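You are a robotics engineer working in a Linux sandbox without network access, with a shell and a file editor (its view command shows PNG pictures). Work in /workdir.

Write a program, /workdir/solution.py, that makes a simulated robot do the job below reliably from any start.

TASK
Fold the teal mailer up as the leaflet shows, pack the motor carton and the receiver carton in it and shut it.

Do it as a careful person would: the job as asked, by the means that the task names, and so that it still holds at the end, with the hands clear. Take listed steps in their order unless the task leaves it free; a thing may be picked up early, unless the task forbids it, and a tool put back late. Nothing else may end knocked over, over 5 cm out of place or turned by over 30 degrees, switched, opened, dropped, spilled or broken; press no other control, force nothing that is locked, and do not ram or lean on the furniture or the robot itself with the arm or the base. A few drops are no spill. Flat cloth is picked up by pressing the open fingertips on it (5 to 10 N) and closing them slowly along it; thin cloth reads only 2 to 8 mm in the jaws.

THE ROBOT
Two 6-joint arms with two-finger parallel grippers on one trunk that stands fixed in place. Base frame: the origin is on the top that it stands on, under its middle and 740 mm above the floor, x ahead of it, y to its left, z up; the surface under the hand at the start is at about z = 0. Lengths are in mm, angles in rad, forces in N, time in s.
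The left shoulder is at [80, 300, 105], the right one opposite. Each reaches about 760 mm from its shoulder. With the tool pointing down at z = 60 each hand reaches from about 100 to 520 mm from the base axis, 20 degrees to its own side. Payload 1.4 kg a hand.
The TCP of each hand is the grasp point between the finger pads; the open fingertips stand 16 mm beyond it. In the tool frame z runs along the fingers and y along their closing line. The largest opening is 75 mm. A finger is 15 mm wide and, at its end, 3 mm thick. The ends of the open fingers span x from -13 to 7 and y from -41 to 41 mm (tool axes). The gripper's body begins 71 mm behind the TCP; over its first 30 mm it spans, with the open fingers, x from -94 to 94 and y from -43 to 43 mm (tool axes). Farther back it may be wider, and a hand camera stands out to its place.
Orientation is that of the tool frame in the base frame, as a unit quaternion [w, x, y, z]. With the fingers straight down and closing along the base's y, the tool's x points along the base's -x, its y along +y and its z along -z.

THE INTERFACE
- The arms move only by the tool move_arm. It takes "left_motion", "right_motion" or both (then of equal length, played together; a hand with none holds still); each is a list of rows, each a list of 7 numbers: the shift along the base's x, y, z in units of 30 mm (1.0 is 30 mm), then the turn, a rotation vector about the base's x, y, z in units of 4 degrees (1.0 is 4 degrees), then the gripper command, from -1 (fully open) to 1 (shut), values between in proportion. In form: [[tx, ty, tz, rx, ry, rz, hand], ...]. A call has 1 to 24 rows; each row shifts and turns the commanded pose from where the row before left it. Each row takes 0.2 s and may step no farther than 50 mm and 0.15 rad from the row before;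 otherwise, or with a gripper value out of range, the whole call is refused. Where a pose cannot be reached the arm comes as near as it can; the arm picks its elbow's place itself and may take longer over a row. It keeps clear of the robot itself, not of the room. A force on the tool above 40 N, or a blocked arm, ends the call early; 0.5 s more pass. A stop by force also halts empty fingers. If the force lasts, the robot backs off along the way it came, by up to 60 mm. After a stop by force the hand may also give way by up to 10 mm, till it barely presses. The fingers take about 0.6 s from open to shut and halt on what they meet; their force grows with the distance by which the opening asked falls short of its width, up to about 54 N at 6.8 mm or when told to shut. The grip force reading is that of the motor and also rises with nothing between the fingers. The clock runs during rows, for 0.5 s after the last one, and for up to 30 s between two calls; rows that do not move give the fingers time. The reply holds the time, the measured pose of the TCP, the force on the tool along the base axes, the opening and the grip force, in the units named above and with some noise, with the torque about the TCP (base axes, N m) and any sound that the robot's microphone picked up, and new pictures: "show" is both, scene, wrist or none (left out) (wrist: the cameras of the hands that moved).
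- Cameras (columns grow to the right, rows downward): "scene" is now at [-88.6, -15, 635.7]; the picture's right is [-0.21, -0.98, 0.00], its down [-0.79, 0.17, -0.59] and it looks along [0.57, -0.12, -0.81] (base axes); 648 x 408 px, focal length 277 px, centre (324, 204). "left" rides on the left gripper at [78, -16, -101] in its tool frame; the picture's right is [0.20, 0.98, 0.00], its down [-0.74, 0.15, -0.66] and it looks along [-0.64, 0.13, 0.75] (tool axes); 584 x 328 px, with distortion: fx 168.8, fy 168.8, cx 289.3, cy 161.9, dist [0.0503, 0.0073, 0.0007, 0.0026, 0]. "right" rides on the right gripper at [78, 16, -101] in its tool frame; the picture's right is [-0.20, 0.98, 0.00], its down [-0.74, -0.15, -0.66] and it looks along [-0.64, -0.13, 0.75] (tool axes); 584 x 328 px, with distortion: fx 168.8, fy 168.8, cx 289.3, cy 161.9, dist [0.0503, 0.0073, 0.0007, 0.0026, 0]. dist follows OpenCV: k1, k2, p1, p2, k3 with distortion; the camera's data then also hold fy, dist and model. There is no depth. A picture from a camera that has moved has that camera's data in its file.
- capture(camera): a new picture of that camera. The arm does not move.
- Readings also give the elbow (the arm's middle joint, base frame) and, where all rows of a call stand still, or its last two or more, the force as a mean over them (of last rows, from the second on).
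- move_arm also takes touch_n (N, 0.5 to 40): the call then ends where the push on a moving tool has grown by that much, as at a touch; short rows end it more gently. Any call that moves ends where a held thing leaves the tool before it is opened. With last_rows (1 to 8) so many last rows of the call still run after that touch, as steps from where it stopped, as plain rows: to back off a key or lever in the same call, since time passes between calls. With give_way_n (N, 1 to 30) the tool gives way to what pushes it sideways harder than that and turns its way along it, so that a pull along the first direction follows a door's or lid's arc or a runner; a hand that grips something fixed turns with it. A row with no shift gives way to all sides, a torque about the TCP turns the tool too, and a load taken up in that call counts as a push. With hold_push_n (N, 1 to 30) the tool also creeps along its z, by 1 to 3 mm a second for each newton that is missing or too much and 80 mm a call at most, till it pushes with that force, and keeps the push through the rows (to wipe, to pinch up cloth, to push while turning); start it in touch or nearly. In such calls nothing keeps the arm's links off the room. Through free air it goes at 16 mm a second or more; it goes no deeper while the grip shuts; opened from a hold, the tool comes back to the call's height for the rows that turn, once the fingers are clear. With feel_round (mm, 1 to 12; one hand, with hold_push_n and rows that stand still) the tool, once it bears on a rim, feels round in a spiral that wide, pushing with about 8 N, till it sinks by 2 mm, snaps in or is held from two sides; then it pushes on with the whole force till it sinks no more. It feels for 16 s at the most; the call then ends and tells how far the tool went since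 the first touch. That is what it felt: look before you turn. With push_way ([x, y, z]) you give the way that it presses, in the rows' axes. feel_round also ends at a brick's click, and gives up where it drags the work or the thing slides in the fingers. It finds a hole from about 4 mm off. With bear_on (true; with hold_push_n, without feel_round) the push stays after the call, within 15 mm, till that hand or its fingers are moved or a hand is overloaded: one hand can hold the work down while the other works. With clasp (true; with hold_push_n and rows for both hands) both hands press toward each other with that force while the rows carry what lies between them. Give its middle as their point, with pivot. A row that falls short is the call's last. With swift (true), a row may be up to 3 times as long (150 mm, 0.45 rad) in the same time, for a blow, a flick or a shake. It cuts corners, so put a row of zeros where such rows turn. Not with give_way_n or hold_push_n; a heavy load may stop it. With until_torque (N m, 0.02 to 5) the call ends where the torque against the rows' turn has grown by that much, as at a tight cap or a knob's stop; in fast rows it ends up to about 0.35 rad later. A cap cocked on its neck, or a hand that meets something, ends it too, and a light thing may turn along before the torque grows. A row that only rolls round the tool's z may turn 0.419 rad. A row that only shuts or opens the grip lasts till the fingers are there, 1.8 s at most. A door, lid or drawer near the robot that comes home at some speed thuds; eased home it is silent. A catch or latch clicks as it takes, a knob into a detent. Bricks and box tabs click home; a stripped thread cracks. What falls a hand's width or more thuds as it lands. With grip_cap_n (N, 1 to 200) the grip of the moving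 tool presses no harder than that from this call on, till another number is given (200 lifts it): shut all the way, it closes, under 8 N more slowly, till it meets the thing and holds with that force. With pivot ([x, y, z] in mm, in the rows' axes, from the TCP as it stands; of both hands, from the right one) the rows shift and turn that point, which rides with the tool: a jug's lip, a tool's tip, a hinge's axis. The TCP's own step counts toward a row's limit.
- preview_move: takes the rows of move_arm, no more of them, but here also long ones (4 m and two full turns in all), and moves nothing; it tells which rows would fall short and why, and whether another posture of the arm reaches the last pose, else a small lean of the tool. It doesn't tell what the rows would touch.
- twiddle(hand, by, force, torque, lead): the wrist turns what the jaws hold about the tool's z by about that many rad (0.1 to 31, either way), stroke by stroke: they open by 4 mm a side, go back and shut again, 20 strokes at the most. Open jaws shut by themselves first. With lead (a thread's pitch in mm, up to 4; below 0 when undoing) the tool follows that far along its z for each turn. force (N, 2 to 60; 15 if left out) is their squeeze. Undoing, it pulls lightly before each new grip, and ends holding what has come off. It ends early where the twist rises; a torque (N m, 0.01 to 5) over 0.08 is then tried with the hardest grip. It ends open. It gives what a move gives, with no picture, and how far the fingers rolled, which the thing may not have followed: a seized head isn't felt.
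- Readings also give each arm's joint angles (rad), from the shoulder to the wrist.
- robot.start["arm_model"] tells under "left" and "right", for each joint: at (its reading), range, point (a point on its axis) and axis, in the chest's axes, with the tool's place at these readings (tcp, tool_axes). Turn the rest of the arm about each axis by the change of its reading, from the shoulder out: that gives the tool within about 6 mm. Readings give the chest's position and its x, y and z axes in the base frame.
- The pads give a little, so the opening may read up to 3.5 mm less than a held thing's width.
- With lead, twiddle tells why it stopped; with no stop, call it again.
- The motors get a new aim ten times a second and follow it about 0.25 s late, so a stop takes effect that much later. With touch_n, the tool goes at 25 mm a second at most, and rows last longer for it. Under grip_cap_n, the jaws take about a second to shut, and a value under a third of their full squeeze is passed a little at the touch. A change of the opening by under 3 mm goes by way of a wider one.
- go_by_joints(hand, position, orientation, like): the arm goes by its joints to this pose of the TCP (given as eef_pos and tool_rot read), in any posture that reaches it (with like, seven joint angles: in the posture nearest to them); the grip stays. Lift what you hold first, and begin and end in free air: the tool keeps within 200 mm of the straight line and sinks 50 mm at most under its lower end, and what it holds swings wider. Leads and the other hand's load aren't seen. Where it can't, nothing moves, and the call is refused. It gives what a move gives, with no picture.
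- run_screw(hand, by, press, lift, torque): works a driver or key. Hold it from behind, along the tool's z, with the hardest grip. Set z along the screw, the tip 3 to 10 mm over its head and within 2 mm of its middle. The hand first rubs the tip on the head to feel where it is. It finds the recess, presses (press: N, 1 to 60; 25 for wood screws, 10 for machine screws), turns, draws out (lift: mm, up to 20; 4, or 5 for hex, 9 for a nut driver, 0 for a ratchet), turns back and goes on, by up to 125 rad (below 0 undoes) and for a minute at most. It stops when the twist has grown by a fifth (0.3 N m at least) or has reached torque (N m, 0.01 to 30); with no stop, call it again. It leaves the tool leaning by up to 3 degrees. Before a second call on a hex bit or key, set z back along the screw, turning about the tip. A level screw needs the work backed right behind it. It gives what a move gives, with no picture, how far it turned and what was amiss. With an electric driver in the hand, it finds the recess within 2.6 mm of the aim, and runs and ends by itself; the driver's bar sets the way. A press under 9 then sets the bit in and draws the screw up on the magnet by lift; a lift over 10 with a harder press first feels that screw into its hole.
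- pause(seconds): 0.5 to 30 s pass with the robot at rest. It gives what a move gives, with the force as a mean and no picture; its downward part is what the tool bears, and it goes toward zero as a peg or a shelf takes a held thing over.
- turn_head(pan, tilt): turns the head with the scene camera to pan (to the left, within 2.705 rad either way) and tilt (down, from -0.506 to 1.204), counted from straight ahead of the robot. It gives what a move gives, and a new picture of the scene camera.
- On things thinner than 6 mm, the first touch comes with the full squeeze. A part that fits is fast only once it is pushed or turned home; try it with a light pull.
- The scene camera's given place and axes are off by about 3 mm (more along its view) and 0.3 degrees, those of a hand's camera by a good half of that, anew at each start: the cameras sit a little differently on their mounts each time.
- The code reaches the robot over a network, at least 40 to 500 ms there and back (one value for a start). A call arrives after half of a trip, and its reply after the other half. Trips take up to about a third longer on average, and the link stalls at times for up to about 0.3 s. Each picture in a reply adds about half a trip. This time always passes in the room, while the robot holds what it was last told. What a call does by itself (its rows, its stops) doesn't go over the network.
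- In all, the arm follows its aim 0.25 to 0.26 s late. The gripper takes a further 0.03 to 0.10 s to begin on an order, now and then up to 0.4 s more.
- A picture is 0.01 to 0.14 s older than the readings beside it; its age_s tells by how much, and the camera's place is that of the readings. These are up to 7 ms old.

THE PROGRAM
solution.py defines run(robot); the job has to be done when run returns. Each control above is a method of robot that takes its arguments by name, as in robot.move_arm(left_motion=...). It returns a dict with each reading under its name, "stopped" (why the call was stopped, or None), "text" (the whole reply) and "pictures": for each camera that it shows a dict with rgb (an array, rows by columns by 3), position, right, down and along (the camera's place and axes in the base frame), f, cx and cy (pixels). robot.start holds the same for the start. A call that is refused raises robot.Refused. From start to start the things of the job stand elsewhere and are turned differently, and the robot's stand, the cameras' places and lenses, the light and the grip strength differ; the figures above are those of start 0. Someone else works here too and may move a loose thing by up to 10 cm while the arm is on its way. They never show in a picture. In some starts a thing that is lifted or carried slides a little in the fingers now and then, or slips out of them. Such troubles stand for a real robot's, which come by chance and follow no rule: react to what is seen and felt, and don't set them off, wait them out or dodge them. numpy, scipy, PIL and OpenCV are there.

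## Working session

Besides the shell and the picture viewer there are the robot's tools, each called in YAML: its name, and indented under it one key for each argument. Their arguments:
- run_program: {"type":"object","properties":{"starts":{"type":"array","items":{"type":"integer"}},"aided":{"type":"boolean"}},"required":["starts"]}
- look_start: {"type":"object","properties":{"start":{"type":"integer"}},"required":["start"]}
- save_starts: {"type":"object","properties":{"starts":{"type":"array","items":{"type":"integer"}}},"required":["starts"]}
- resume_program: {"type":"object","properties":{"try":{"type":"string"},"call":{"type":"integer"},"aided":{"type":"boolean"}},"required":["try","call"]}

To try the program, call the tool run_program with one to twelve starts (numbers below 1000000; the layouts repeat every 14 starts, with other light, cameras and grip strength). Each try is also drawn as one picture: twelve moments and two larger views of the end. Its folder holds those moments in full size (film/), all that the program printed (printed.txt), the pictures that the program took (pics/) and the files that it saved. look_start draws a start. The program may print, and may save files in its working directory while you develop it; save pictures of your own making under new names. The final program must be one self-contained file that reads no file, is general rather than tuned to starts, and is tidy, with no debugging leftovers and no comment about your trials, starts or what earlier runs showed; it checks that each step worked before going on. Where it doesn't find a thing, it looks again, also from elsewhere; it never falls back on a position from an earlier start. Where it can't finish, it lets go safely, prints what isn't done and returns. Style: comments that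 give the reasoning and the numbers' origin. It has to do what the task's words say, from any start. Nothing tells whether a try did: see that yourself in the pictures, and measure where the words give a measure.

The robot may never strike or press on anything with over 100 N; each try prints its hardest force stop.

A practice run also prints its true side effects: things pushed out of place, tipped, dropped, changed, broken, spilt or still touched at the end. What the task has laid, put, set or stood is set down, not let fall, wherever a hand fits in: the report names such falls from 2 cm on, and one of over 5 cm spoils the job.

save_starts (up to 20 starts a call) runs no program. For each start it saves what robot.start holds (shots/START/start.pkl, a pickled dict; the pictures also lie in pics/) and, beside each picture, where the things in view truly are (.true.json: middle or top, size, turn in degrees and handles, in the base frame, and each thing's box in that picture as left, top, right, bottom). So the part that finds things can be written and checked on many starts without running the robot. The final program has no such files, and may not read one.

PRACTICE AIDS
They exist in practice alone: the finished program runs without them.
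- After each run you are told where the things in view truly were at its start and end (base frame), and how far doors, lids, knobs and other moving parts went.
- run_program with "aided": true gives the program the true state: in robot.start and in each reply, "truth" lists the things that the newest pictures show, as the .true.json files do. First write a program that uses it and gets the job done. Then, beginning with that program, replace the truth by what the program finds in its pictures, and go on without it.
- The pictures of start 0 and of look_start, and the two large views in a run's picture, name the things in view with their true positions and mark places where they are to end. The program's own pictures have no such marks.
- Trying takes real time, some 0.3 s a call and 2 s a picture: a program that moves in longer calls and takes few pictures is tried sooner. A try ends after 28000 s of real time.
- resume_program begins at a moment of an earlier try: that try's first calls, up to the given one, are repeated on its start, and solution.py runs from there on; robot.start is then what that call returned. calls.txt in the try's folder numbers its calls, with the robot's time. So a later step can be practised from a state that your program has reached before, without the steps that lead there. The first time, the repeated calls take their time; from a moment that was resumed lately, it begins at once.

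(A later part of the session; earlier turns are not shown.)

resume_program:
  try: "087_start3011"
  call: 192
  aided: true

```text
start 3011: the program ran to its end; ended at 544 s after 55 calls; force stops 0; side effects: spares box front is still touched; picture: runs/091_start3011/film.png
truly, at the start (base frame, mm): teal mailer middle [231.0, -61.0, 2.0], turned 87.0 degrees; motor carton middle [257.0, -393.0, 10.0], turned 126.0 degrees; teal mailer inside top [227.0, -60.0, 3.0], turned 87.0 degrees; receiver carton middle [197.0, 214.0, 9.0], turned -83.0 degrees; new propeller middle [242.0, -585.0, 17.0], turned 90.0 degrees; propeller block middle [242.0, -585.0, 9.0], turned 90.0 degrees; scrap tray middle [102.0, -570.0, 11.0], turned 90.0 degrees; teal mailer right inner wall middle [239.0, 120.0, 2.0], turned to -0.0 degrees (shut 90.0, open 0.0); teal mailer right wall top middle [238.0, 87.0, 2.0], turned to -0.0 degrees (shut 90.0, open 0.0); teal mailer right front ear middle [313.0, 37.0, 2.0], turned to -0.0 degrees (shut 90.0, open 0.0); teal mailer left inner wall middle [223.0, -241.0, 2.0], turned to -0.0 degrees (shut 90.0, open 0.0); wire guard middle [137.0, -800.0, 93.0], turned 90.0 degrees; cracked propeller middle [137.0, -800.0, 67.0], turned 90.0 degrees; teal mailer right outer wall middle [236.0, 53.0, 2.0], turned to -0.0 degrees (shut 90.0, open 0.0); teal mailer left wall top middle [224.0, -208.0, 2.0], turned to -0.0 degrees (shut 90.0, open 0.0); teal mailer left outer wall middle [226.0, -175.0, 2.0], turned to -0.0 degrees (shut 90.0, open 0.0)
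truly, at the end (base frame, mm): teal mailer middle [252.0, -18.0, 2.0], turned -78.0 degrees; motor carton middle [257.0, -393.0, 10.0], turned 126.0 degrees; receiver carton middle [246.0, 287.0, 9.0], turned -130.0 degrees; teal mailer left wall top middle [236.0, 61.0, 63.0], turned to 85.1 degrees (shut 90.0, open 0.0); teal mailer left inner wall middle [236.0, 57.0, 33.0], turned to 94.2 degrees (shut 90.0, open 0.0); teal mailer left outer wall middle [235.0, 64.0, 32.0], turned to 89.5 degrees (shut 90.0, open 0.0); teal mailer front wall middle [204.0, -28.0, 32.0], turned to 89.7 degrees (shut 90.0, open 0.0); teal mailer left back ear middle [265.0, 67.0, 32.0], turned to 89.4 degrees (shut 90.0, open 0.0); teal mailer back wall middle [303.0, -7.0, 32.0], turned to 85.8 degrees (shut 90.0, open 0.0); teal mailer left lid wing middle [288.0, 86.0, 110.0], turned to 1.2 degrees (shut 90.0, open 0.0); teal mailer lid middle [308.0, -6.0, 110.0], turned to 0.5 degrees (shut 90.0, open 0.0); teal mailer right front ear middle [242.0, -102.0, 31.0], turned to 89.4 degrees (shut 90.0, open 0.0); teal mailer right inner wall middle [268.0, -92.0, 34.0], turned to 98.3 degrees (shut 90.0, open 0.0); teal mailer right wall top middle [269.0, -96.0, 63.0], turned to 80.9 degrees (shut 90.0, open 0.0); teal mailer right outer wall middle [270.0, -99.0, 32.0], turned to 89.6 degrees (shut 90.0, open 0.0); teal mailer right back ear middle [298.0, -90.0, 32.0], turned to 89.4 degrees (shut 90.0, open 0.0)
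truly, parts that move: teal mailer right inner wall turns from 90 (shut) to 0 (open) degrees: -0 at the start, -0 to 109.4 on the way, 98.3 at the end; teal mailer right wall top turns from 90 (shut) to 0 (open) degrees: -0 at the start, -0 to 98.4 on the way, 80.9 at the end; teal mailer right front ear turns from 90 (shut) to 0 (open) degrees: -0 at the start, -0 to 90.1 on the way, 89.4 at the end; teal mailer left inner wall turns from 90 (shut) to 0 (open) degrees: -0 at the start, -0 to 94.2 on the way, 94.2 at the end; teal mailer right outer wall turns from 90 (shut) to 0 (open) degrees: -0 at the start, -0 to 90.4 on the way, 89.6 at the end; teal mailer left wall top turns from 90 (shut) to 0 (open) degrees: -0 at the start, -0 to 85.2 on the way, 85.1 at the end; teal mailer left outer wall turns from 90 (shut) to 0 (open) degrees: -0 at the start, -0 to 89.5 on the way, 89.5 at the end; teal mailer front wall turns from 90 (shut) to 0 (open) degrees: 89.4 at the start, 88.3 to 90.8 on the way, 89.7 at the end
folding the right side: the finger has caught on the right side's edge
```

```bash
cd /workdir; cut -c1-210 runs/091_start3011/log.txt | grep -v ELBOW | head -30
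```

```text
== #192 t443 real 0 folding the right side
#197 t449 let_go [257. -45. -15.] err [-0.5 -0.3 -0.5] tilt 0 Lfe=89(+1) Linner=94(-4) Louter=90(+0) Ltop=85(+5) Rbe=89(+1) Rfe=84(+3)
#203 t464 carry [257. -17.  12.] err [-0.9 -0.8  0. ] tilt 0 back=86(-2) front=88(+3) Lbe=89(+1)
PRINT folding the right side: the finger has caught on the right side's edge
#217 t488 let_go [254. -16.  12.] err [-0.2 -0.8  0.3] tilt 0 Rbe=89(+6) Router=24(+0)
#220 t488 look_round [254. -16.  12.] err [-0.3 -0.9  0.3] tilt 0 
#226 t502 carry [254. -16.  12.] err [-0.8 -2.2  0.8] tilt 1 
#231 t514 side_wall [252. -15.  12.] err [-0.6 -1.5  0. ] tilt 1 Rfe=89(-2) Rinner=4(-4) Router=87(+3) Rtop=5(-2)
  #239 TEXT ['stopped in row 6 (right hand): the held thing left the tool; the commanded pose is now the measured one']
  #241 TEXT ['heard: click']
#247 t543 seat [252. -18.  12.] err [-0.1 -0.8  0. ] tilt 0 Rbe=89(+1) Rinner=98(-8) Router=90(+0) Rtop=81(+9)
END real 189
```

```bash
cd /workdir; cat src/[a-g]_*.py > solution.py; python3 -m py_compile solution.py && wc solution.py; python3 -m pyflakes solution.py 2>/dev/null | head; grep -n -i -E "truth|aided|debug|open\(|pickle|start [0-9]|run [0-9]|trial" solution.py | head -20
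```

```text
 1742 12508 93962 solution.py
```

run_program:
  starts: [4000,4001,4002,4003,4004,4005,4006,4007,4008,4009,4010,4011]
  aided: false

```text
start 4000: the program ran to its end; ended at 885 s after 370 calls; force stops 0; side effects: none; picture: runs/092_start4000/film.png
truly, at the start (base frame, mm): teal mailer middle [226.0, -113.0, 2.0], turned 106.0 degrees; motor carton middle [203.0, -392.0, 10.0], turned 64.0 degrees; teal mailer inside top [222.0, -114.0, 3.0], turned 106.0 degrees; receiver carton middle [222.0, 181.0, 9.0], turned -170.0 degrees; scrap tray middle [152.0, -570.0, 11.0], turned 90.0 degrees; new propeller middle [292.0, -585.0, 17.0], turned 90.0 degrees; propeller block middle [292.0, -585.0, 9.0], turned 90.0 degrees; wire guard middle [187.0, -800.0, 93.0], turned 90.0 degrees; cracked propeller middle [187.0, -800.0, 67.0], turned 90.0 degrees; teal mailer right front ear middle [273.0, 6.0, 2.0], turned to -0.0 degrees (shut 90.0, open 0.0); testbed leaflet middle [-87.0, -800.0, 133.0], turned 90.0 degrees; teal mailer right inner wall middle [176.0, 61.0, 2.0], turned to -0.0 degrees (shut 90.0, open 0.0); teal mailer left inner wall middle [277.0, -286.0, 2.0], turned to -0.0 degrees (shut 90.0, open 0.0); teal mailer right wall top middle [185.0, 29.0, 2.0], turned to -0.0 degrees (shut 90.0, open 0.0); teal mailer right outer wall middle [194.0, -3.0, 2.0], turned to -0.0 degrees (shut 90.0, open 0.0); teal mailer left wall top middle [268.0, -255.0, 2.0], turned to -0.0 degrees (shut 90.0, open 0.0)
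truly, at the end (base frame, mm): teal mailer left wall top middle [262.0, 64.0, 63.0], turned to 82.2 degrees (shut 90.0, open 0.0); teal mailer right wall top middle [234.0, -94.0, 63.0], turned to 88.5 degrees (shut 90.0, open 0.0); teal mailer left outer wall middle [263.0, 67.0, 32.0], turned to 89.6 degrees (shut 90.0, open 0.0); teal mailer left inner wall middle [262.0, 60.0, 34.0], turned to 97.0 degrees (shut 90.0, open 0.0); teal mailer right outer wall middle [234.0, -97.0, 32.0], turned to 89.5 degrees (shut 90.0, open 0.0); teal mailer right inner wall middle [235.0, -90.0, 33.0], turned to 90.9 degrees (shut 90.0, open 0.0); teal mailer front wall middle [200.0, -6.0, 32.0], turned to 89.4 degrees (shut 90.0, open 0.0); teal mailer tuck flap middle [203.0, -7.0, 31.0], turned to 87.0 degrees (shut 90.0, open 0.0); teal mailer lid middle [250.0, -15.0, 60.0], turned to 92.5 degrees (shut 90.0, open 0.0); teal mailer back wall middle [296.0, -23.0, 32.0], turned to 90.3 degrees (shut 90.0, open 0.0); scrap tray middle [152.0, -570.0, 11.0], turned 90.0 degrees; new propeller middle [292.0, -585.0, 17.0], turned 90.0 degrees; propeller block middle [292.0, -585.0, 9.0], turned 90.0 degrees; mailer leaflet middle [-165.0, -98.0, 133.0], turned 88.0 degrees
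truly, parts that move: teal mailer right front ear turns from 90 (shut) to 0 (open) degrees: -0 at the start, -22.2 to 164.1 on the way, 89.4 at the end; teal mailer right inner wall turns from 90 (shut) to 0 (open) degrees: -0 at the start, -0 to 99.7 on the way, 90.9 at the end; teal mailer left inner wall turns from 90 (shut) to 0 (open) degrees: -0 at the start, -0 to 109.1 on the way, 97 at the end; teal mailer right wall top turns from 90 (shut) to 0 (open) degrees: -0 at the start, -0 to 98.7 on the way, 88.5 at the end; teal mailer right outer wall turns from 90 (shut) to 0 (open) degrees: -0 at the start, -1.2 to 90.4 on the way, 89.5 at the end; teal mailer left wall top turns from 90 (shut) to 0 (open) degrees: -0 at the start, -0 to 98.7 on the way, 82.2 at the end; teal mailer left back ear turns from 90 (shut) to 0 (open) degrees: 0 at the start, -32.7 to 172 on the way, 89.4 at the end; teal mailer left outer wall turns from 90 (shut) to 0 (open) degrees: -0 at the start, -0.1 to 90.4 on the way, 89.6 at the end
The mailer is folded, packed and shut.

start 4001: the program ran to its end; ended at 756 s after 371 calls; force stops 0; side effects: none; picture: runs/092_start4001/film.png
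truly, at the start (base frame, mm): teal mailer middle [190.0, -40.0, 2.0], turned 84.0 degrees; motor carton middle [250.0, -351.0, 10.0], turned -55.0 degrees; teal mailer inside top [186.0, -40.0, 3.0], turned 84.0 degrees; receiver carton middle [37.0, 153.0, 9.0], turned 164.0 degrees; teal mailer left front ear middle [258.0, -149.0, 2.0], turned to -0.0 degrees (shut 90.0, open 0.0); teal mailer right inner wall middle [208.0, 140.0, 2.0], turned to -0.0 degrees (shut 90.0, open 0.0); teal mailer left inner wall middle [172.0, -220.0, 2.0], turned to -0.0 degrees (shut 90.0, open 0.0); teal mailer left wall top middle [176.0, -187.0, 2.0], turned to -0.0 degrees (shut 90.0, open 0.0); teal mailer left outer wall middle [179.0, -154.0, 2.0], turned to -0.0 degrees (shut 90.0, open 0.0); teal mailer right wall top middle [205.0, 107.0, 2.0], turned to -0.0 degrees (shut 90.0, open 0.0); teal mailer right front ear middle [278.0, 53.0, 2.0], turned to -0.0 degrees (shut 90.0, open 0.0); teal mailer front wall middle [269.0, -48.0, 2.0], turned to 0.0 degrees (shut 90.0, open 0.0); teal mailer right outer wall middle [201.0, 73.0, 2.0], turned to -0.0 degrees (shut 90.0, open 0.0); new propeller middle [242.0, -585.0, 17.0], turned 90.0 degrees; propeller block middle [242.0, -585.0, 9.0], turned 90.0 degrees; teal mailer left back ear middle [103.0, -133.0, 2.0], turned to 0.0 degrees (shut 90.0, open 0.0)
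truly, at the end (base frame, mm): teal mailer left wall top middle [261.0, 62.0, 63.0], turned to 82.8 degrees (shut 90.0, open 0.0); teal mailer right wall top middle [237.0, -96.0, 63.0], turned to 84.4 degrees (shut 90.0, open 0.0); teal mailer left outer wall middle [261.0, 66.0, 32.0], turned to 89.6 degrees (shut 90.0, open 0.0); teal mailer left inner wall middle [260.0, 59.0, 34.0], turned to 96.4 degrees (shut 90.0, open 0.0); teal mailer right outer wall middle [237.0, -99.0, 32.0], turned to 89.6 degrees (shut 90.0, open 0.0); teal mailer right inner wall middle [238.0, -92.0, 34.0], turned to 94.9 degrees (shut 90.0, open 0.0); teal mailer lid middle [250.0, -17.0, 60.0], turned to 92.0 degrees (shut 90.0, open 0.0); teal mailer front wall middle [200.0, -10.0, 32.0], turned to 88.6 degrees (shut 90.0, open 0.0); teal mailer tuck flap middle [203.0, -10.0, 31.0], turned to 87.5 degrees (shut 90.0, open 0.0); new propeller middle [242.0, -585.0, 17.0], turned 90.0 degrees; propeller block middle [242.0, -585.0, 9.0], turned 90.0 degrees; scrap tray middle [102.0, -570.0, 11.0], turned 90.0 degrees
truly, parts that move: teal mailer left front ear turns from 90 (shut) to 0 (open) degrees: -0 at the start, -22.3 to 159.8 on the way, 89.4 at the end; teal mailer right inner wall turns from 90 (shut) to 0 (open) degrees: -0 at the start, -0 to 109.3 on the way, 94.9 at the end; teal mailer left inner wall turns from 90 (shut) to 0 (open) degrees: -0 at the start, -0 to 109.2 on the way, 96.4 at the end; teal mailer left wall top turns from 90 (shut) to 0 (open) degrees: -0 at the start, -0 to 97.6 on the way, 82.8 at the end; teal mailer left outer wall turns from 90 (shut) to 0 (open) degrees: -0 at the start, -0.1 to 90.4 on the way, 89.6 at the end; teal mailer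 right wall top turns from 90 (shut) to 0 (open) degrees: -0 at the start, -0 to 97.8 on the way, 84.4 at the end; teal mailer right front ear turns from 90 (shut) to 0 (open) degrees: -0 at the start, -22.3 to 163.8 on the way, 89.4 at the end; teal mailer front wall turns from 90 (shut) to 0 (open) degrees: 0 at the start, 0 to 145.1 on the way, 88.6 at the end
The mailer is folded, packed and shut.

start 4002: the program ran to its end; ended at 750 s after 366 calls; force stops 0; side effects: none; picture: runs/092_start4002/film.png
truly, at the start (base frame, mm): teal mailer middle [149.0, -77.0, 2.0], turned 98.0 degrees; motor carton middle [210.0, -409.0, 10.0], turned -162.0 degrees; teal mailer inside top [145.0, -77.0, 3.0], turned 98.0 degrees; receiver carton middle [193.0, 229.0, 9.0], turned 131.0 degrees; new propeller middle [192.0, -635.0, 17.0], turned 90.0 degrees; propeller block middle [192.0, -635.0, 9.0], turned 90.0 degrees; scrap tray middle [52.0, -620.0, 11.0], turned 90.0 degrees; teal mailer left inner wall middle [173.0, -256.0, 2.0], turned to -0.0 degrees (shut 90.0, open 0.0); teal mailer left wall top middle [168.0, -224.0, 2.0], turned to -0.0 degrees (shut 90.0, open 0.0); wire guard middle [87.0, -850.0, 93.0], turned 90.0 degrees; cracked propeller middle [87.0, -850.0, 67.0], turned 90.0 degrees; teal mailer right front ear middle [213.0, 34.0, 2.0], turned to -0.0 degrees (shut 90.0, open 0.0); teal mailer right inner wall middle [125.0, 102.0, 2.0], turned to -0.0 degrees (shut 90.0, open 0.0); teal mailer left outer wall middle [164.0, -190.0, 2.0], turned to -0.0 degrees (shut 90.0, open 0.0); teal mailer right wall top middle [130.0, 70.0, 2.0], turned to -0.0 degrees (shut 90.0, open 0.0); teal mailer left back ear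 middle [85.0, -188.0, 2.0], turned to 0.0 degrees (shut 90.0, open 0.0)
truly, at the end (base frame, mm): teal mailer left wall top middle [259.0, 67.0, 63.0], turned to 85.0 degrees (shut 90.0, open 0.0); teal mailer right wall top middle [232.0, -91.0, 63.0], turned to 87.8 degrees (shut 90.0, open 0.0); teal mailer left outer wall middle [260.0, 71.0, 32.0], turned to 89.6 degrees (shut 90.0, open 0.0); teal mailer left inner wall middle [259.0, 64.0, 33.0], turned to 94.3 degrees (shut 90.0, open 0.0); teal mailer right outer wall middle [231.0, -94.0, 32.0], turned to 89.5 degrees (shut 90.0, open 0.0); teal mailer right inner wall middle [233.0, -87.0, 33.0], turned to 91.5 degrees (shut 90.0, open 0.0); teal mailer lid middle [246.0, -12.0, 60.0], turned to 91.6 degrees (shut 90.0, open 0.0); teal mailer front wall middle [197.0, -3.0, 32.0], turned to 89.2 degrees (shut 90.0, open 0.0); teal mailer tuck flap middle [200.0, -4.0, 31.0], turned to 88.0 degrees (shut 90.0, open 0.0); new propeller middle [192.0, -635.0, 17.0], turned 90.0 degrees; propeller block middle [192.0, -635.0, 9.0], turned 90.0 degrees; scrap tray middle [52.0, -620.0, 11.0], turned 90.0 degrees
truly, parts that move: teal mailer left inner wall turns from 90 (shut) to 0 (open) degrees: -0 at the start, -0 to 109.6 on the way, 94.3 at the end; teal mailer left wall top turns from 90 (shut) to 0 (open) degrees: -0 at the start, -0 to 98.7 on the way, 85 at the end; teal mailer right front ear turns from 90 (shut) to 0 (open) degrees: -0 at the start, -22.3 to 165.5 on the way, 89.4 at the end; teal mailer right inner wall turns from 90 (shut) to 0 (open) degrees: -0 at the start, -0 to 109.6 on the way, 91.5 at the end; teal mailer left outer wall turns from 90 (shut) to 0 (open) degrees: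 -0 at the start, -0.1 to 90.4 on the way, 89.6 at the end; teal mailer right wall top turns from 90 (shut) to 0 (open) degrees: -0 at the start, -0 to 99.3 on the way, 87.8 at the end; teal mailer left back ear turns from 90 (shut) to 0 (open) degrees: 0 at the start, -40.3 to 172 on the way, 89.4 at the end; teal mailer left front ear turns from 90 (shut) to 0 (open) degrees: -0 at the start, -22.3 to 162.5 on the way, 89.4 at the end
The mailer is folded, packed and shut.

start 4003: the program ran to its end; ended at 741 s after 364 calls; force stops 0; side effects: none; picture: runs/092_start4003/film.png
truly, at the start (base frame, mm): teal mailer middle [195.0, -122.0, 2.0], turned 102.0 degrees; motor carton middle [192.0, -415.0, 10.0], turned 43.0 degrees; teal mailer inside top [191.0, -123.0, 3.0], turned 102.0 degrees; receiver carton middle [89.0, 165.0, 9.0], turned 155.0 degrees; new propeller middle [242.0, -585.0, 17.0], turned 90.0 degrees; propeller block middle [242.0, -585.0, 9.0], turned 90.0 degrees; scrap tray middle [102.0, -570.0, 11.0], turned 90.0 degrees; wire guard middle [137.0, -800.0, 93.0], turned 90.0 degrees; cracked propeller middle [137.0, -800.0, 67.0], turned 90.0 degrees; teal mailer left inner wall middle [232.0, -299.0, 2.0], turned to -0.0 degrees (shut 90.0, open 0.0); teal mailer right front ear middle [250.0, -7.0, 2.0], turned to -0.0 degrees (shut 90.0, open 0.0); teal mailer right inner wall middle [157.0, 55.0, 2.0], turned to -0.0 degrees (shut 90.0, open 0.0); testbed leaflet middle [-137.0, -800.0, 133.0], turned 90.0 degrees; teal mailer left wall top middle [225.0, -267.0, 2.0], turned to -0.0 degrees (shut 90.0, open 0.0); teal mailer right wall top middle [164.0, 23.0, 2.0], turned to -0.0 degrees (shut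 90.0, open 0.0); teal mailer right outer wall middle [171.0, -10.0, 2.0], turned to -0.0 degrees (shut 90.0, open 0.0)
truly, at the end (base frame, mm): teal mailer left wall top middle [261.0, 66.0, 63.0], turned to 82.5 degrees (shut 90.0, open 0.0); teal mailer right wall top middle [235.0, -93.0, 63.0], turned to 87.9 degrees (shut 90.0, open 0.0); teal mailer left front ear middle [233.0, 70.0, 31.0], turned to 89.4 degrees (shut 90.0, open 0.0); teal mailer left outer wall middle [262.0, 69.0, 32.0], turned to 89.6 degrees (shut 90.0, open 0.0); teal mailer right outer wall middle [234.0, -96.0, 32.0], turned to 89.5 degrees (shut 90.0, open 0.0); teal mailer left inner wall middle [261.0, 62.0, 34.0], turned to 96.8 degrees (shut 90.0, open 0.0); teal mailer right inner wall middle [235.0, -89.0, 33.0], turned to 91.5 degrees (shut 90.0, open 0.0); teal mailer lid middle [249.0, -14.0, 60.0], turned to 92.1 degrees (shut 90.0, open 0.0); teal mailer front wall middle [199.0, -5.0, 32.0], turned to 87.8 degrees (shut 90.0, open 0.0); teal mailer tuck flap middle [202.0, -6.0, 31.0], turned to 87.4 degrees (shut 90.0, open 0.0); teal mailer back wall middle [296.0, -21.0, 32.0], turned to 90.7 degrees (shut 90.0, open 0.0); new propeller middle [242.0, -585.0, 17.0], turned 90.0 degrees; propeller block middle [242.0, -585.0, 9.0], turned 90.0 degrees; scrap tray middle [102.0, -570.0, 11.0], turned 90.0 degrees; mailer leaflet middle [-197.0, -144.0, 133.0], turned 88.0 degrees
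truly, parts that move: teal mailer left inner wall turns from 90 (shut) to 0 (open) degrees: -0 at the start, -0 to 109.3 on the way, 96.8 at the end; teal mailer right front ear turns from 90 (shut) to 0 (open) degrees: -0 at the start, -22.4 to 163.4 on the way, 89.4 at the end; teal mailer right inner wall turns from 90 (shut) to 0 (open) degrees: -0 at the start, -0 to 109.4 on the way, 91.5 at the end; teal mailer left wall top turns from 90 (shut) to 0 (open) degrees: -0 at the start, -0 to 99 on the way, 82.5 at the end; teal mailer right wall top turns from 90 (shut) to 0 (open) degrees: -0 at the start, -0 to 99.3 on the way, 87.9 at the end; teal mailer right outer wall turns from 90 (shut) to 0 (open) degrees: -0 at the start, -0 to 90.4 on the way, 89.5 at the end; teal mailer left outer wall turns from 90 (shut) to 0 (open) degrees: -0 at the start, -0.1 to 90.4 on the way, 89.6 at the end; teal mailer left back ear turns from 90 (shut) to 0 (open) degrees: 0 at the start, -39.4 to 171.9 on the way, 89.4 at the end
The mailer is folded, packed and shut.

start 4004: the program ran to its end; ended at 849 s after 398 calls; force stops 1, the hardest at 40 N; side effects: none; picture: runs/092_start4004/film.png
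truly, at the start (base frame, mm): teal mailer middle [169.0, -106.0, 2.0], turned 96.0 degrees; motor carton middle [164.0, -414.0, 10.0], turned 34.0 degrees; teal mailer inside top [165.0, -106.0, 3.0], turned 96.0 degrees; receiver carton middle [247.0, 138.0, 9.0], turned -79.0 degrees; new propeller middle [242.0, -585.0, 17.0], turned 90.0 degrees; propeller block middle [242.0, -585.0, 9.0], turned 90.0 degrees; scrap tray middle [102.0, -570.0, 11.0], turned 90.0 degrees; wire guard middle [137.0, -800.0, 93.0], turned 90.0 degrees; cracked propeller middle [137.0, -800.0, 67.0], turned 90.0 degrees; teal mailer right inner wall middle [150.0, 74.0, 2.0], turned to -0.0 degrees (shut 90.0, open 0.0); teal mailer right front ear middle [236.0, 3.0, 2.0], turned to -0.0 degrees (shut 90.0, open 0.0); teal mailer left inner wall middle [187.0, -286.0, 2.0], turned to -0.0 degrees (shut 90.0, open 0.0); teal mailer right wall top middle [153.0, 41.0, 2.0], turned to -0.0 degrees (shut 90.0, open 0.0); testbed leaflet middle [-137.0, -800.0, 133.0], turned 90.0 degrees; teal mailer left wall top middle [184.0, -253.0, 2.0], turned to -0.0 degrees (shut 90.0, open 0.0); teal mailer right outer wall middle [157.0, 7.0, 2.0], turned to -0.0 degrees (shut 90.0, open 0.0)
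truly, at the end (base frame, mm): teal mailer left wall top middle [263.0, 65.0, 63.0], turned to 83.6 degrees (shut 90.0, open 0.0); teal mailer right wall top middle [232.0, -93.0, 63.0], turned to 82.7 degrees (shut 90.0, open 0.0); teal mailer left outer wall middle [263.0, 68.0, 32.0], turned to 89.6 degrees (shut 90.0, open 0.0); teal mailer right outer wall middle [232.0, -96.0, 32.0], turned to 89.6 degrees (shut 90.0, open 0.0); teal mailer left inner wall middle [262.0, 61.0, 34.0], turned to 95.6 degrees (shut 90.0, open 0.0); teal mailer right inner wall middle [233.0, -89.0, 34.0], turned to 96.6 degrees (shut 90.0, open 0.0); teal mailer front wall middle [199.0, -5.0, 32.0], turned to 89.3 degrees (shut 90.0, open 0.0); teal mailer lid middle [248.0, -14.0, 60.0], turned to 91.7 degrees (shut 90.0, open 0.0); teal mailer back wall middle [295.0, -23.0, 32.0], turned to 91.1 degrees (shut 90.0, open 0.0); new propeller middle [242.0, -585.0, 17.0], turned 90.0 degrees; propeller block middle [242.0, -585.0, 9.0], turned 90.0 degrees; scrap tray middle [102.0, -570.0, 11.0], turned 90.0 degrees; mailer leaflet middle [-182.0, -207.0, 133.0], turned 95.0 degrees
truly, parts that move: teal mailer right inner wall turns from 90 (shut) to 0 (open) degrees: -0 at the start, -0 to 109.3 on the way, 96.6 at the end; teal mailer right front ear turns from 90 (shut) to 0 (open) degrees: -0 at the start, -19.9 to 158.8 on the way, 89.4 at the end; teal mailer left inner wall turns from 90 (shut) to 0 (open) degrees: -0 at the start, -0.1 to 109.7 on the way, 95.6 at the end; teal mailer right wall top turns from 90 (shut) to 0 (open) degrees: -0 at the start, -0 to 98.2 on the way, 82.7 at the end; teal mailer left wall top turns from 90 (shut) to 0 (open) degrees: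 -0 at the start, -0 to 98.5 on the way, 83.6 at the end; teal mailer right outer wall turns from 90 (shut) to 0 (open) degrees: -0 at the start, -0 to 90.4 on the way, 89.6 at the end; teal mailer left outer wall turns from 90 (shut) to 0 (open) degrees: -0 at the start, -0.1 to 90.4 on the way, 89.6 at the end; teal mailer left front ear turns from 90 (shut) to 0 (open) degrees: -0 at the start, -19.9 to 163.1 on the way, 89.4 at the end
folding the left side: stopped in row 6 (left hand): the force on the tool passed its limit at 40 N (the readings are from after the stop); the commanded pose is now the measured one
The mailer is folded, packed and shut.

start 4005: the program ran to its end; ended at 746 s after 356 calls; force stops 0; side effects: none; picture: runs/092_start4005/film.png
truly, at the start (base frame, mm): teal mailer middle [231.0, -61.0, 2.0], turned 87.0 degrees; motor carton middle [257.0, -393.0, 10.0], turned 126.0 degrees; teal mailer inside top [227.0, -60.0, 3.0], turned 87.0 degrees; receiver carton middle [197.0, 214.0, 9.0], turned -83.0 degrees; new propeller middle [242.0, -585.0, 17.0], turned 90.0 degrees; propeller block middle [242.0, -585.0, 9.0], turned 90.0 degrees; scrap tray middle [102.0, -570.0, 11.0], turned 90.0 degrees; teal mailer right inner wall middle [239.0, 120.0, 2.0], turned to -0.0 degrees (shut 90.0, open 0.0); teal mailer right wall top middle [238.0, 87.0, 2.0], turned to -0.0 degrees (shut 90.0, open 0.0); teal mailer right front ear middle [313.0, 37.0, 2.0], turned to -0.0 degrees (shut 90.0, open 0.0); teal mailer left inner wall middle [223.0, -241.0, 2.0], turned to -0.0 degrees (shut 90.0, open 0.0); wire guard middle [137.0, -800.0, 93.0], turned 90.0 degrees; cracked propeller middle [137.0,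 -800.0, 67.0], turned 90.0 degrees; teal mailer right outer wall middle [236.0, 53.0, 2.0], turned to -0.0 degrees (shut 90.0, open 0.0); teal mailer left wall top middle [224.0, -208.0, 2.0], turned to -0.0 degrees (shut 90.0, open 0.0); teal mailer left outer wall middle [226.0, -175.0, 2.0], turned to -0.0 degrees (shut 90.0, open 0.0)
truly, at the end (base frame, mm): teal mailer right wall top middle [233.0, -99.0, 63.0], turned to 83.5 degrees (shut 90.0, open 0.0); teal mailer left wall top middle [263.0, 59.0, 63.0], turned to 82.6 degrees (shut 90.0, open 0.0); teal mailer right outer wall middle [233.0, -102.0, 32.0], turned to 89.6 degrees (shut 90.0, open 0.0); teal mailer left outer wall middle [263.0, 62.0, 32.0], turned to 89.6 degrees (shut 90.0, open 0.0); teal mailer left inner wall middle [262.0, 55.0, 34.0], turned to 96.7 degrees (shut 90.0, open 0.0); teal mailer right inner wall middle [234.0, -95.0, 34.0], turned to 95.7 degrees (shut 90.0, open 0.0); teal mailer front wall middle [199.0, -11.0, 32.0], turned to 89.2 degrees (shut 90.0, open 0.0); teal mailer tuck flap middle [203.0, -11.0, 31.0], turned to 87.6 degrees (shut 90.0, open 0.0); teal mailer lid middle [249.0, -20.0, 60.0], turned to 91.9 degrees (shut 90.0, open 0.0); teal mailer back wall middle [296.0, -29.0, 32.0], turned to 90.9 degrees (shut 90.0, open 0.0); new propeller middle [242.0, -585.0, 17.0], turned 90.0 degrees; propeller block middle [242.0, -585.0, 9.0], turned 90.0 degrees; scrap tray middle [102.0, -570.0, 11.0], turned 90.0 degrees; mailer leaflet middle [-189.0, 23.0, 133.0], turned 95.0 degrees
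truly, parts that move: teal mailer right inner wall turns from 90 (shut) to 0 (open) degrees: -0 at the start, -0 to 109.5 on the way, 95.7 at the end; teal mailer right wall top turns from 90 (shut) to 0 (open) degrees: -0 at the start, -0 to 99.2 on the way, 83.5 at the end; teal mailer right front ear turns from 90 (shut) to 0 (open) degrees: -0 at the start, -21.7 to 161.9 on the way, 89.4 at the end; teal mailer left inner wall turns from 90 (shut) to 0 (open) degrees: -0 at the start, -0 to 108.6 on the way, 96.7 at the end; teal mailer right outer wall turns from 90 (shut) to 0 (open) degrees: -0 at the start, -0.1 to 90.4 on the way, 89.6 at the end; teal mailer left wall top turns from 90 (shut) to 0 (open) degrees: -0 at the start, -0 to 99.4 on the way, 82.6 at the end; teal mailer left outer wall turns from 90 (shut) to 0 (open) degrees: -0 at the start, -0.1 to 90.4 on the way, 89.6 at the end; teal mailer left back ear turns from 90 (shut) to 0 (open) degrees: 0 at the start, -41.5 to 172 on the way, 89.4 at the end
The mailer is folded, packed and shut.

start 4006: the program ran to its end; ended at 733 s after 377 calls; force stops 0; side effects: none; picture: runs/092_start4006/film.png
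truly, at the start (base frame, mm): teal mailer middle [168.0, -101.0, 2.0], turned 112.0 degrees; motor carton middle [224.0, -439.0, 10.0], turned -119.0 degrees; teal mailer inside top [164.0, -103.0, 3.0], turned 112.0 degrees; receiver carton middle [6.0, 126.0, 9.0], turned -68.0 degrees; new propeller middle [192.0, -635.0, 17.0], turned 90.0 degrees; propeller block middle [192.0, -635.0, 9.0], turned 90.0 degrees; scrap tray middle [52.0, -620.0, 11.0], turned 90.0 degrees; wire guard middle [87.0, -850.0, 93.0], turned 90.0 degrees; cracked propeller middle [87.0, -850.0, 67.0], turned 90.0 degrees; teal mailer right front ear middle [201.0, 22.0, 2.0], turned to -0.0 degrees (shut 90.0, open 0.0); teal mailer left inner wall middle [237.0, -268.0, 2.0], turned to -0.0 degrees (shut 90.0, open 0.0); teal mailer right inner wall middle [99.0, 66.0, 2.0], turned to -0.0 degrees (shut 90.0, open 0.0); teal mailer right wall top middle [112.0, 36.0, 2.0], turned to -0.0 degrees (shut 90.0, open 0.0); teal mailer front wall middle [241.0, -71.0, 2.0], turned to 0.0 degrees (shut 90.0, open 0.0); teal mailer right outer wall middle [124.0, 4.0, 2.0], turned to -0.0 degrees (shut 90.0, open 0.0); teal mailer left wall top middle [224.0, -238.0, 2.0], turned to -0.0 degrees (shut 90.0, open 0.0)
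truly, at the end (base frame, mm): teal mailer left wall top middle [262.0, 69.0, 63.0], turned to 82.0 degrees (shut 90.0, open 0.0); teal mailer right wall top middle [235.0, -89.0, 63.0], turned to 82.2 degrees (shut 90.0, open 0.0); teal mailer left outer wall middle [263.0, 72.0, 32.0], turned to 89.6 degrees (shut 90.0, open 0.0); teal mailer left inner wall middle [262.0, 65.0, 34.0], turned to 97.2 degrees (shut 90.0, open 0.0); teal mailer right outer wall middle [235.0, -92.0, 32.0], turned to 89.6 degrees (shut 90.0, open 0.0); teal mailer right inner wall middle [236.0, -85.0, 34.0], turned to 97.0 degrees (shut 90.0, open 0.0); teal mailer front wall middle [200.0, -2.0, 32.0], turned to 88.7 degrees (shut 90.0, open 0.0); teal mailer lid middle [249.0, -10.0, 60.0], turned to 91.7 degrees (shut 90.0, open 0.0); teal mailer tuck flap middle [203.0, -2.0, 31.0], turned to 87.9 degrees (shut 90.0, open 0.0); new propeller middle [192.0, -635.0, 17.0], turned 90.0 degrees; propeller block middle [192.0, -635.0, 9.0], turned 90.0 degrees; scrap tray middle [52.0, -620.0, 11.0], turned 90.0 degrees; mailer leaflet middle [-225.0, -169.0, 133.0], turned 103.0 degrees
truly, parts that move: teal mailer right front ear turns from 90 (shut) to 0 (open) degrees: -0 at the start, -20.7 to 161.4 on the way, 89.4 at the end; teal mailer left inner wall turns from 90 (shut) to 0 (open) degrees: -0 at the start, -0 to 100.5 on the way, 97.2 at the end; teal mailer right inner wall turns from 90 (shut) to 0 (open) degrees: -0 at the start, -0 to 109.7 on the way, 97 at the end; teal mailer right wall top turns from 90 (shut) to 0 (open) degrees: -0 at the start, -0 to 99.4 on the way, 82.2 at the end; teal mailer front wall turns from 90 (shut) to 0 (open) degrees: 0 at the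 start, 0 to 144.4 on the way, 88.7 at the end; teal mailer right outer wall turns from 90 (shut) to 0 (open) degrees: -0 at the start, -0.3 to 90.4 on the way, 89.6 at the end; teal mailer left wall top turns from 90 (shut) to 0 (open) degrees: -0 at the start, -0 to 98.7 on the way, 82 at the end; teal mailer left outer wall turns from 90 (shut) to 0 (open) degrees: -0 at the start, -0.1 to 90.4 on the way, 89.6 at the end
The mailer is folded, packed and shut.

start 4007: the program ran to its end; ended at 789 s after 366 calls; force stops 0; side effects: none; picture: runs/092_start4007/film.png
truly, at the start (base frame, mm): teal mailer middle [175.0, -112.0, 2.0], turned 53.0 degrees; motor carton middle [293.0, -361.0, 10.0], turned -180.0 degrees; teal mailer inside top [172.0, -110.0, 3.0], turned 53.0 degrees; receiver carton middle [257.0, 241.0, 9.0], turned -106.0 degrees; teal mailer front wall middle [238.0, -159.0, 2.0], turned to 0.0 degrees (shut 90.0, open 0.0); teal mailer left front ear middle [177.0, -240.0, 2.0], turned to -0.0 degrees (shut 90.0, open 0.0); teal mailer right front ear middle [298.0, -77.0, 2.0], turned to -0.0 degrees (shut 90.0, open 0.0); teal mailer right inner wall middle [282.0, 33.0, 2.0], turned to -0.0 degrees (shut 90.0, open 0.0); teal mailer left outer wall middle [107.0, -204.0, 2.0], turned to -0.0 degrees (shut 90.0, open 0.0); teal mailer right outer wall middle [243.0, -20.0, 2.0], turned to -0.0 degrees (shut 90.0, open 0.0); teal mailer right wall top middle [263.0, 7.0, 2.0], turned to -0.0 degrees (shut 90.0, open 0.0); teal mailer left wall top middle [87.0, -231.0, 2.0], turned to -0.0 degrees (shut 90.0, open 0.0); new propeller middle [242.0, -585.0, 17.0], turned 90.0 degrees; propeller block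 middle [242.0, -585.0, 9.0], turned 90.0 degrees; teal mailer left inner wall middle [67.0, -257.0, 2.0], turned to -0.0 degrees (shut 90.0, open 0.0); teal mailer right back ear middle [172.0, 16.0, 2.0], turned to 0.0 degrees (shut 90.0, open 0.0)
truly, at the end (base frame, mm): teal mailer left wall top middle [259.0, 64.0, 63.0], turned to 81.8 degrees (shut 90.0, open 0.0); teal mailer right wall top middle [231.0, -94.0, 63.0], turned to 84.1 degrees (shut 90.0, open 0.0); teal mailer right outer wall middle [230.0, -97.0, 32.0], turned to 89.6 degrees (shut 90.0, open 0.0); teal mailer left outer wall middle [259.0, 67.0, 32.0], turned to 89.6 degrees (shut 90.0, open 0.0); teal mailer left inner wall middle [258.0, 60.0, 34.0], turned to 97.4 degrees (shut 90.0, open 0.0); teal mailer right inner wall middle [231.0, -90.0, 34.0], turned to 95.2 degrees (shut 90.0, open 0.0); teal mailer lid middle [245.0, -15.0, 60.0], turned to 91.9 degrees (shut 90.0, open 0.0); teal mailer front wall middle [196.0, -6.0, 32.0], turned to 89.3 degrees (shut 90.0, open 0.0); teal mailer tuck flap middle [199.0, -7.0, 31.0], turned to 87.7 degrees (shut 90.0, open 0.0); new propeller middle [242.0, -585.0, 17.0], turned 90.0 degrees; propeller block middle [242.0, -585.0, 9.0], turned 90.0 degrees; scrap tray middle [102.0, -570.0, 11.0], turned 90.0 degrees
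truly, parts that move: teal mailer front wall turns from 90 (shut) to 0 (open) degrees: 0 at the start, 0 to 144.7 on the way, 89.3 at the end; teal mailer left front ear turns from 90 (shut) to 0 (open) degrees: -0 at the start, -21.6 to 163.4 on the way, 89.4 at the end; teal mailer right front ear turns from 90 (shut) to 0 (open) degrees: -0 at the start, -21.6 to 167.3 on the way, 89.4 at the end; teal mailer right inner wall turns from 90 (shut) to 0 (open) degrees: -0 at the start, -0 to 109.1 on the way, 95.2 at the end; teal mailer left outer wall turns from 90 (shut) to 0 (open) degrees: -0 at the start, -0.1 to 90.4 on the way, 89.6 at the end; teal mailer right outer wall turns from 90 (shut) to 0 (open) degrees: -0 at the start, -0 to 90.4 on the way, 89.6 at the end; teal mailer right wall top turns from 90 (shut) to 0 (open) degrees: -0 at the start, -0 to 98.7 on the way, 84.1 at the end; teal mailer left wall top turns from 90 (shut) to 0 (open) degrees: -0 at the start, -0 to 99.3 on the way, 81.8 at the end
The mailer is folded, packed and shut.

start 4008: the program ran to its end; ended at 676 s after 355 calls; force stops 0; side effects: none; picture: runs/092_start4008/film.png
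truly, at the start (base frame, mm): teal mailer middle [282.0, -81.0, 2.0], turned 55.0 degrees; motor carton middle [251.0, -448.0, 10.0], turned -119.0 degrees; teal mailer inside top [279.0, -79.0, 3.0], turned 55.0 degrees; receiver carton middle [308.0, 159.0, 9.0], turned 37.0 degrees; scrap tray middle [152.0, -620.0, 11.0], turned 90.0 degrees; new propeller middle [292.0, -635.0, 17.0], turned 90.0 degrees; teal mailer right inner wall middle [385.0, 67.0, 2.0], turned to -0.0 degrees (shut 90.0, open 0.0); teal mailer right wall top middle [366.0, 40.0, 2.0], turned to -0.0 degrees (shut 90.0, open 0.0); teal mailer right back ear middle [276.0, 46.0, 2.0], turned to 0.0 degrees (shut 90.0, open 0.0); teal mailer right lid wing middle [207.0, 86.0, 2.0], turned to 0.0 degrees (shut 90.0, open 0.0); teal mailer right outer wall middle [347.0, 12.0, 2.0], turned to -0.0 degrees (shut 90.0, open 0.0); teal mailer left inner wall middle [179.0, -230.0, 2.0], turned to -0.0 degrees (shut 90.0, open 0.0); wire guard middle [187.0, -850.0, 93.0], turned 90.0 degrees; cracked propeller middle [187.0, -850.0, 67.0], turned 90.0 degrees; teal mailer left wall top middle [197.0, -203.0, 2.0], turned to -0.0 degrees (shut 90.0, open 0.0); teal mailer left front ear middle [288.0, -209.0, 2.0], turned to -0.0 degrees (shut 90.0, open 0.0)
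truly, at the end (base frame, mm): teal mailer left wall top middle [261.0, 64.0, 63.0], turned to 83.6 degrees (shut 90.0, open 0.0); teal mailer right wall top middle [230.0, -94.0, 63.0], turned to 82.5 degrees (shut 90.0, open 0.0); teal mailer left front ear middle [233.0, 69.0, 31.0], turned to 89.4 degrees (shut 90.0, open 0.0); teal mailer right outer wall middle [229.0, -97.0, 32.0], turned to 89.6 degrees (shut 90.0, open 0.0); teal mailer left outer wall middle [262.0, 67.0, 32.0], turned to 89.6 degrees (shut 90.0, open 0.0); teal mailer left inner wall middle [260.0, 60.0, 34.0], turned to 95.7 degrees (shut 90.0, open 0.0); teal mailer right inner wall middle [231.0, -90.0, 34.0], turned to 96.8 degrees (shut 90.0, open 0.0); teal mailer front wall middle [196.0, -5.0, 32.0], turned to 87.8 degrees (shut 90.0, open 0.0); teal mailer tuck flap middle [200.0, -6.0, 31.0], turned to 87.2 degrees (shut 90.0, open 0.0); teal mailer lid middle [247.0, -15.0, 60.0], turned to 92.2 degrees (shut 90.0, open 0.0); mailer leaflet middle [-170.0, -194.0, 133.0], turned 93.0 degrees; scrap tray middle [152.0, -620.0, 11.0], turned 90.0 degrees; new propeller middle [292.0, -635.0, 17.0], turned 90.0 degrees; propeller block middle [292.0, -635.0, 9.0], turned 90.0 degrees
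truly, parts that move: teal mailer right inner wall turns from 90 (shut) to 0 (open) degrees: -0 at the start, -0 to 99.7 on the way, 96.8 at the end; teal mailer right wall top turns from 90 (shut) to 0 (open) degrees: -0 at the start, -0 to 99 on the way, 82.5 at the end; teal mailer right back ear turns from 90 (shut) to 0 (open) degrees: 0 at the start, -39.3 to 171.7 on the way, 89.4 at the end; teal mailer right lid wing turns from 90 (shut) to 0 (open) degrees: 0 at the start, 0 to 168.7 on the way, 92.6 at the end; teal mailer right outer wall turns from 90 (shut) to 0 (open) degrees: -0 at the start, -0.1 to 90.4 on the way, 89.6 at the end; teal mailer left inner wall turns from 90 (shut) to 0 (open) degrees: -0 at the start, -0 to 107.9 on the way, 95.7 at the end; teal mailer left wall top turns from 90 (shut) to 0 (open) degrees: -0 at the start, -0 to 99.3 on the way, 83.6 at the end; teal mailer left front ear turns from 90 (shut) to 0 (open) degrees: -0 at the start, -22.9 to 165.7 on the way, 89.4 at the end
The mailer is folded, packed and shut.

start 4009: the program ran to its end; ended at 729 s after 356 calls; force stops 0; side effects: none; picture: runs/092_start4009/film.png
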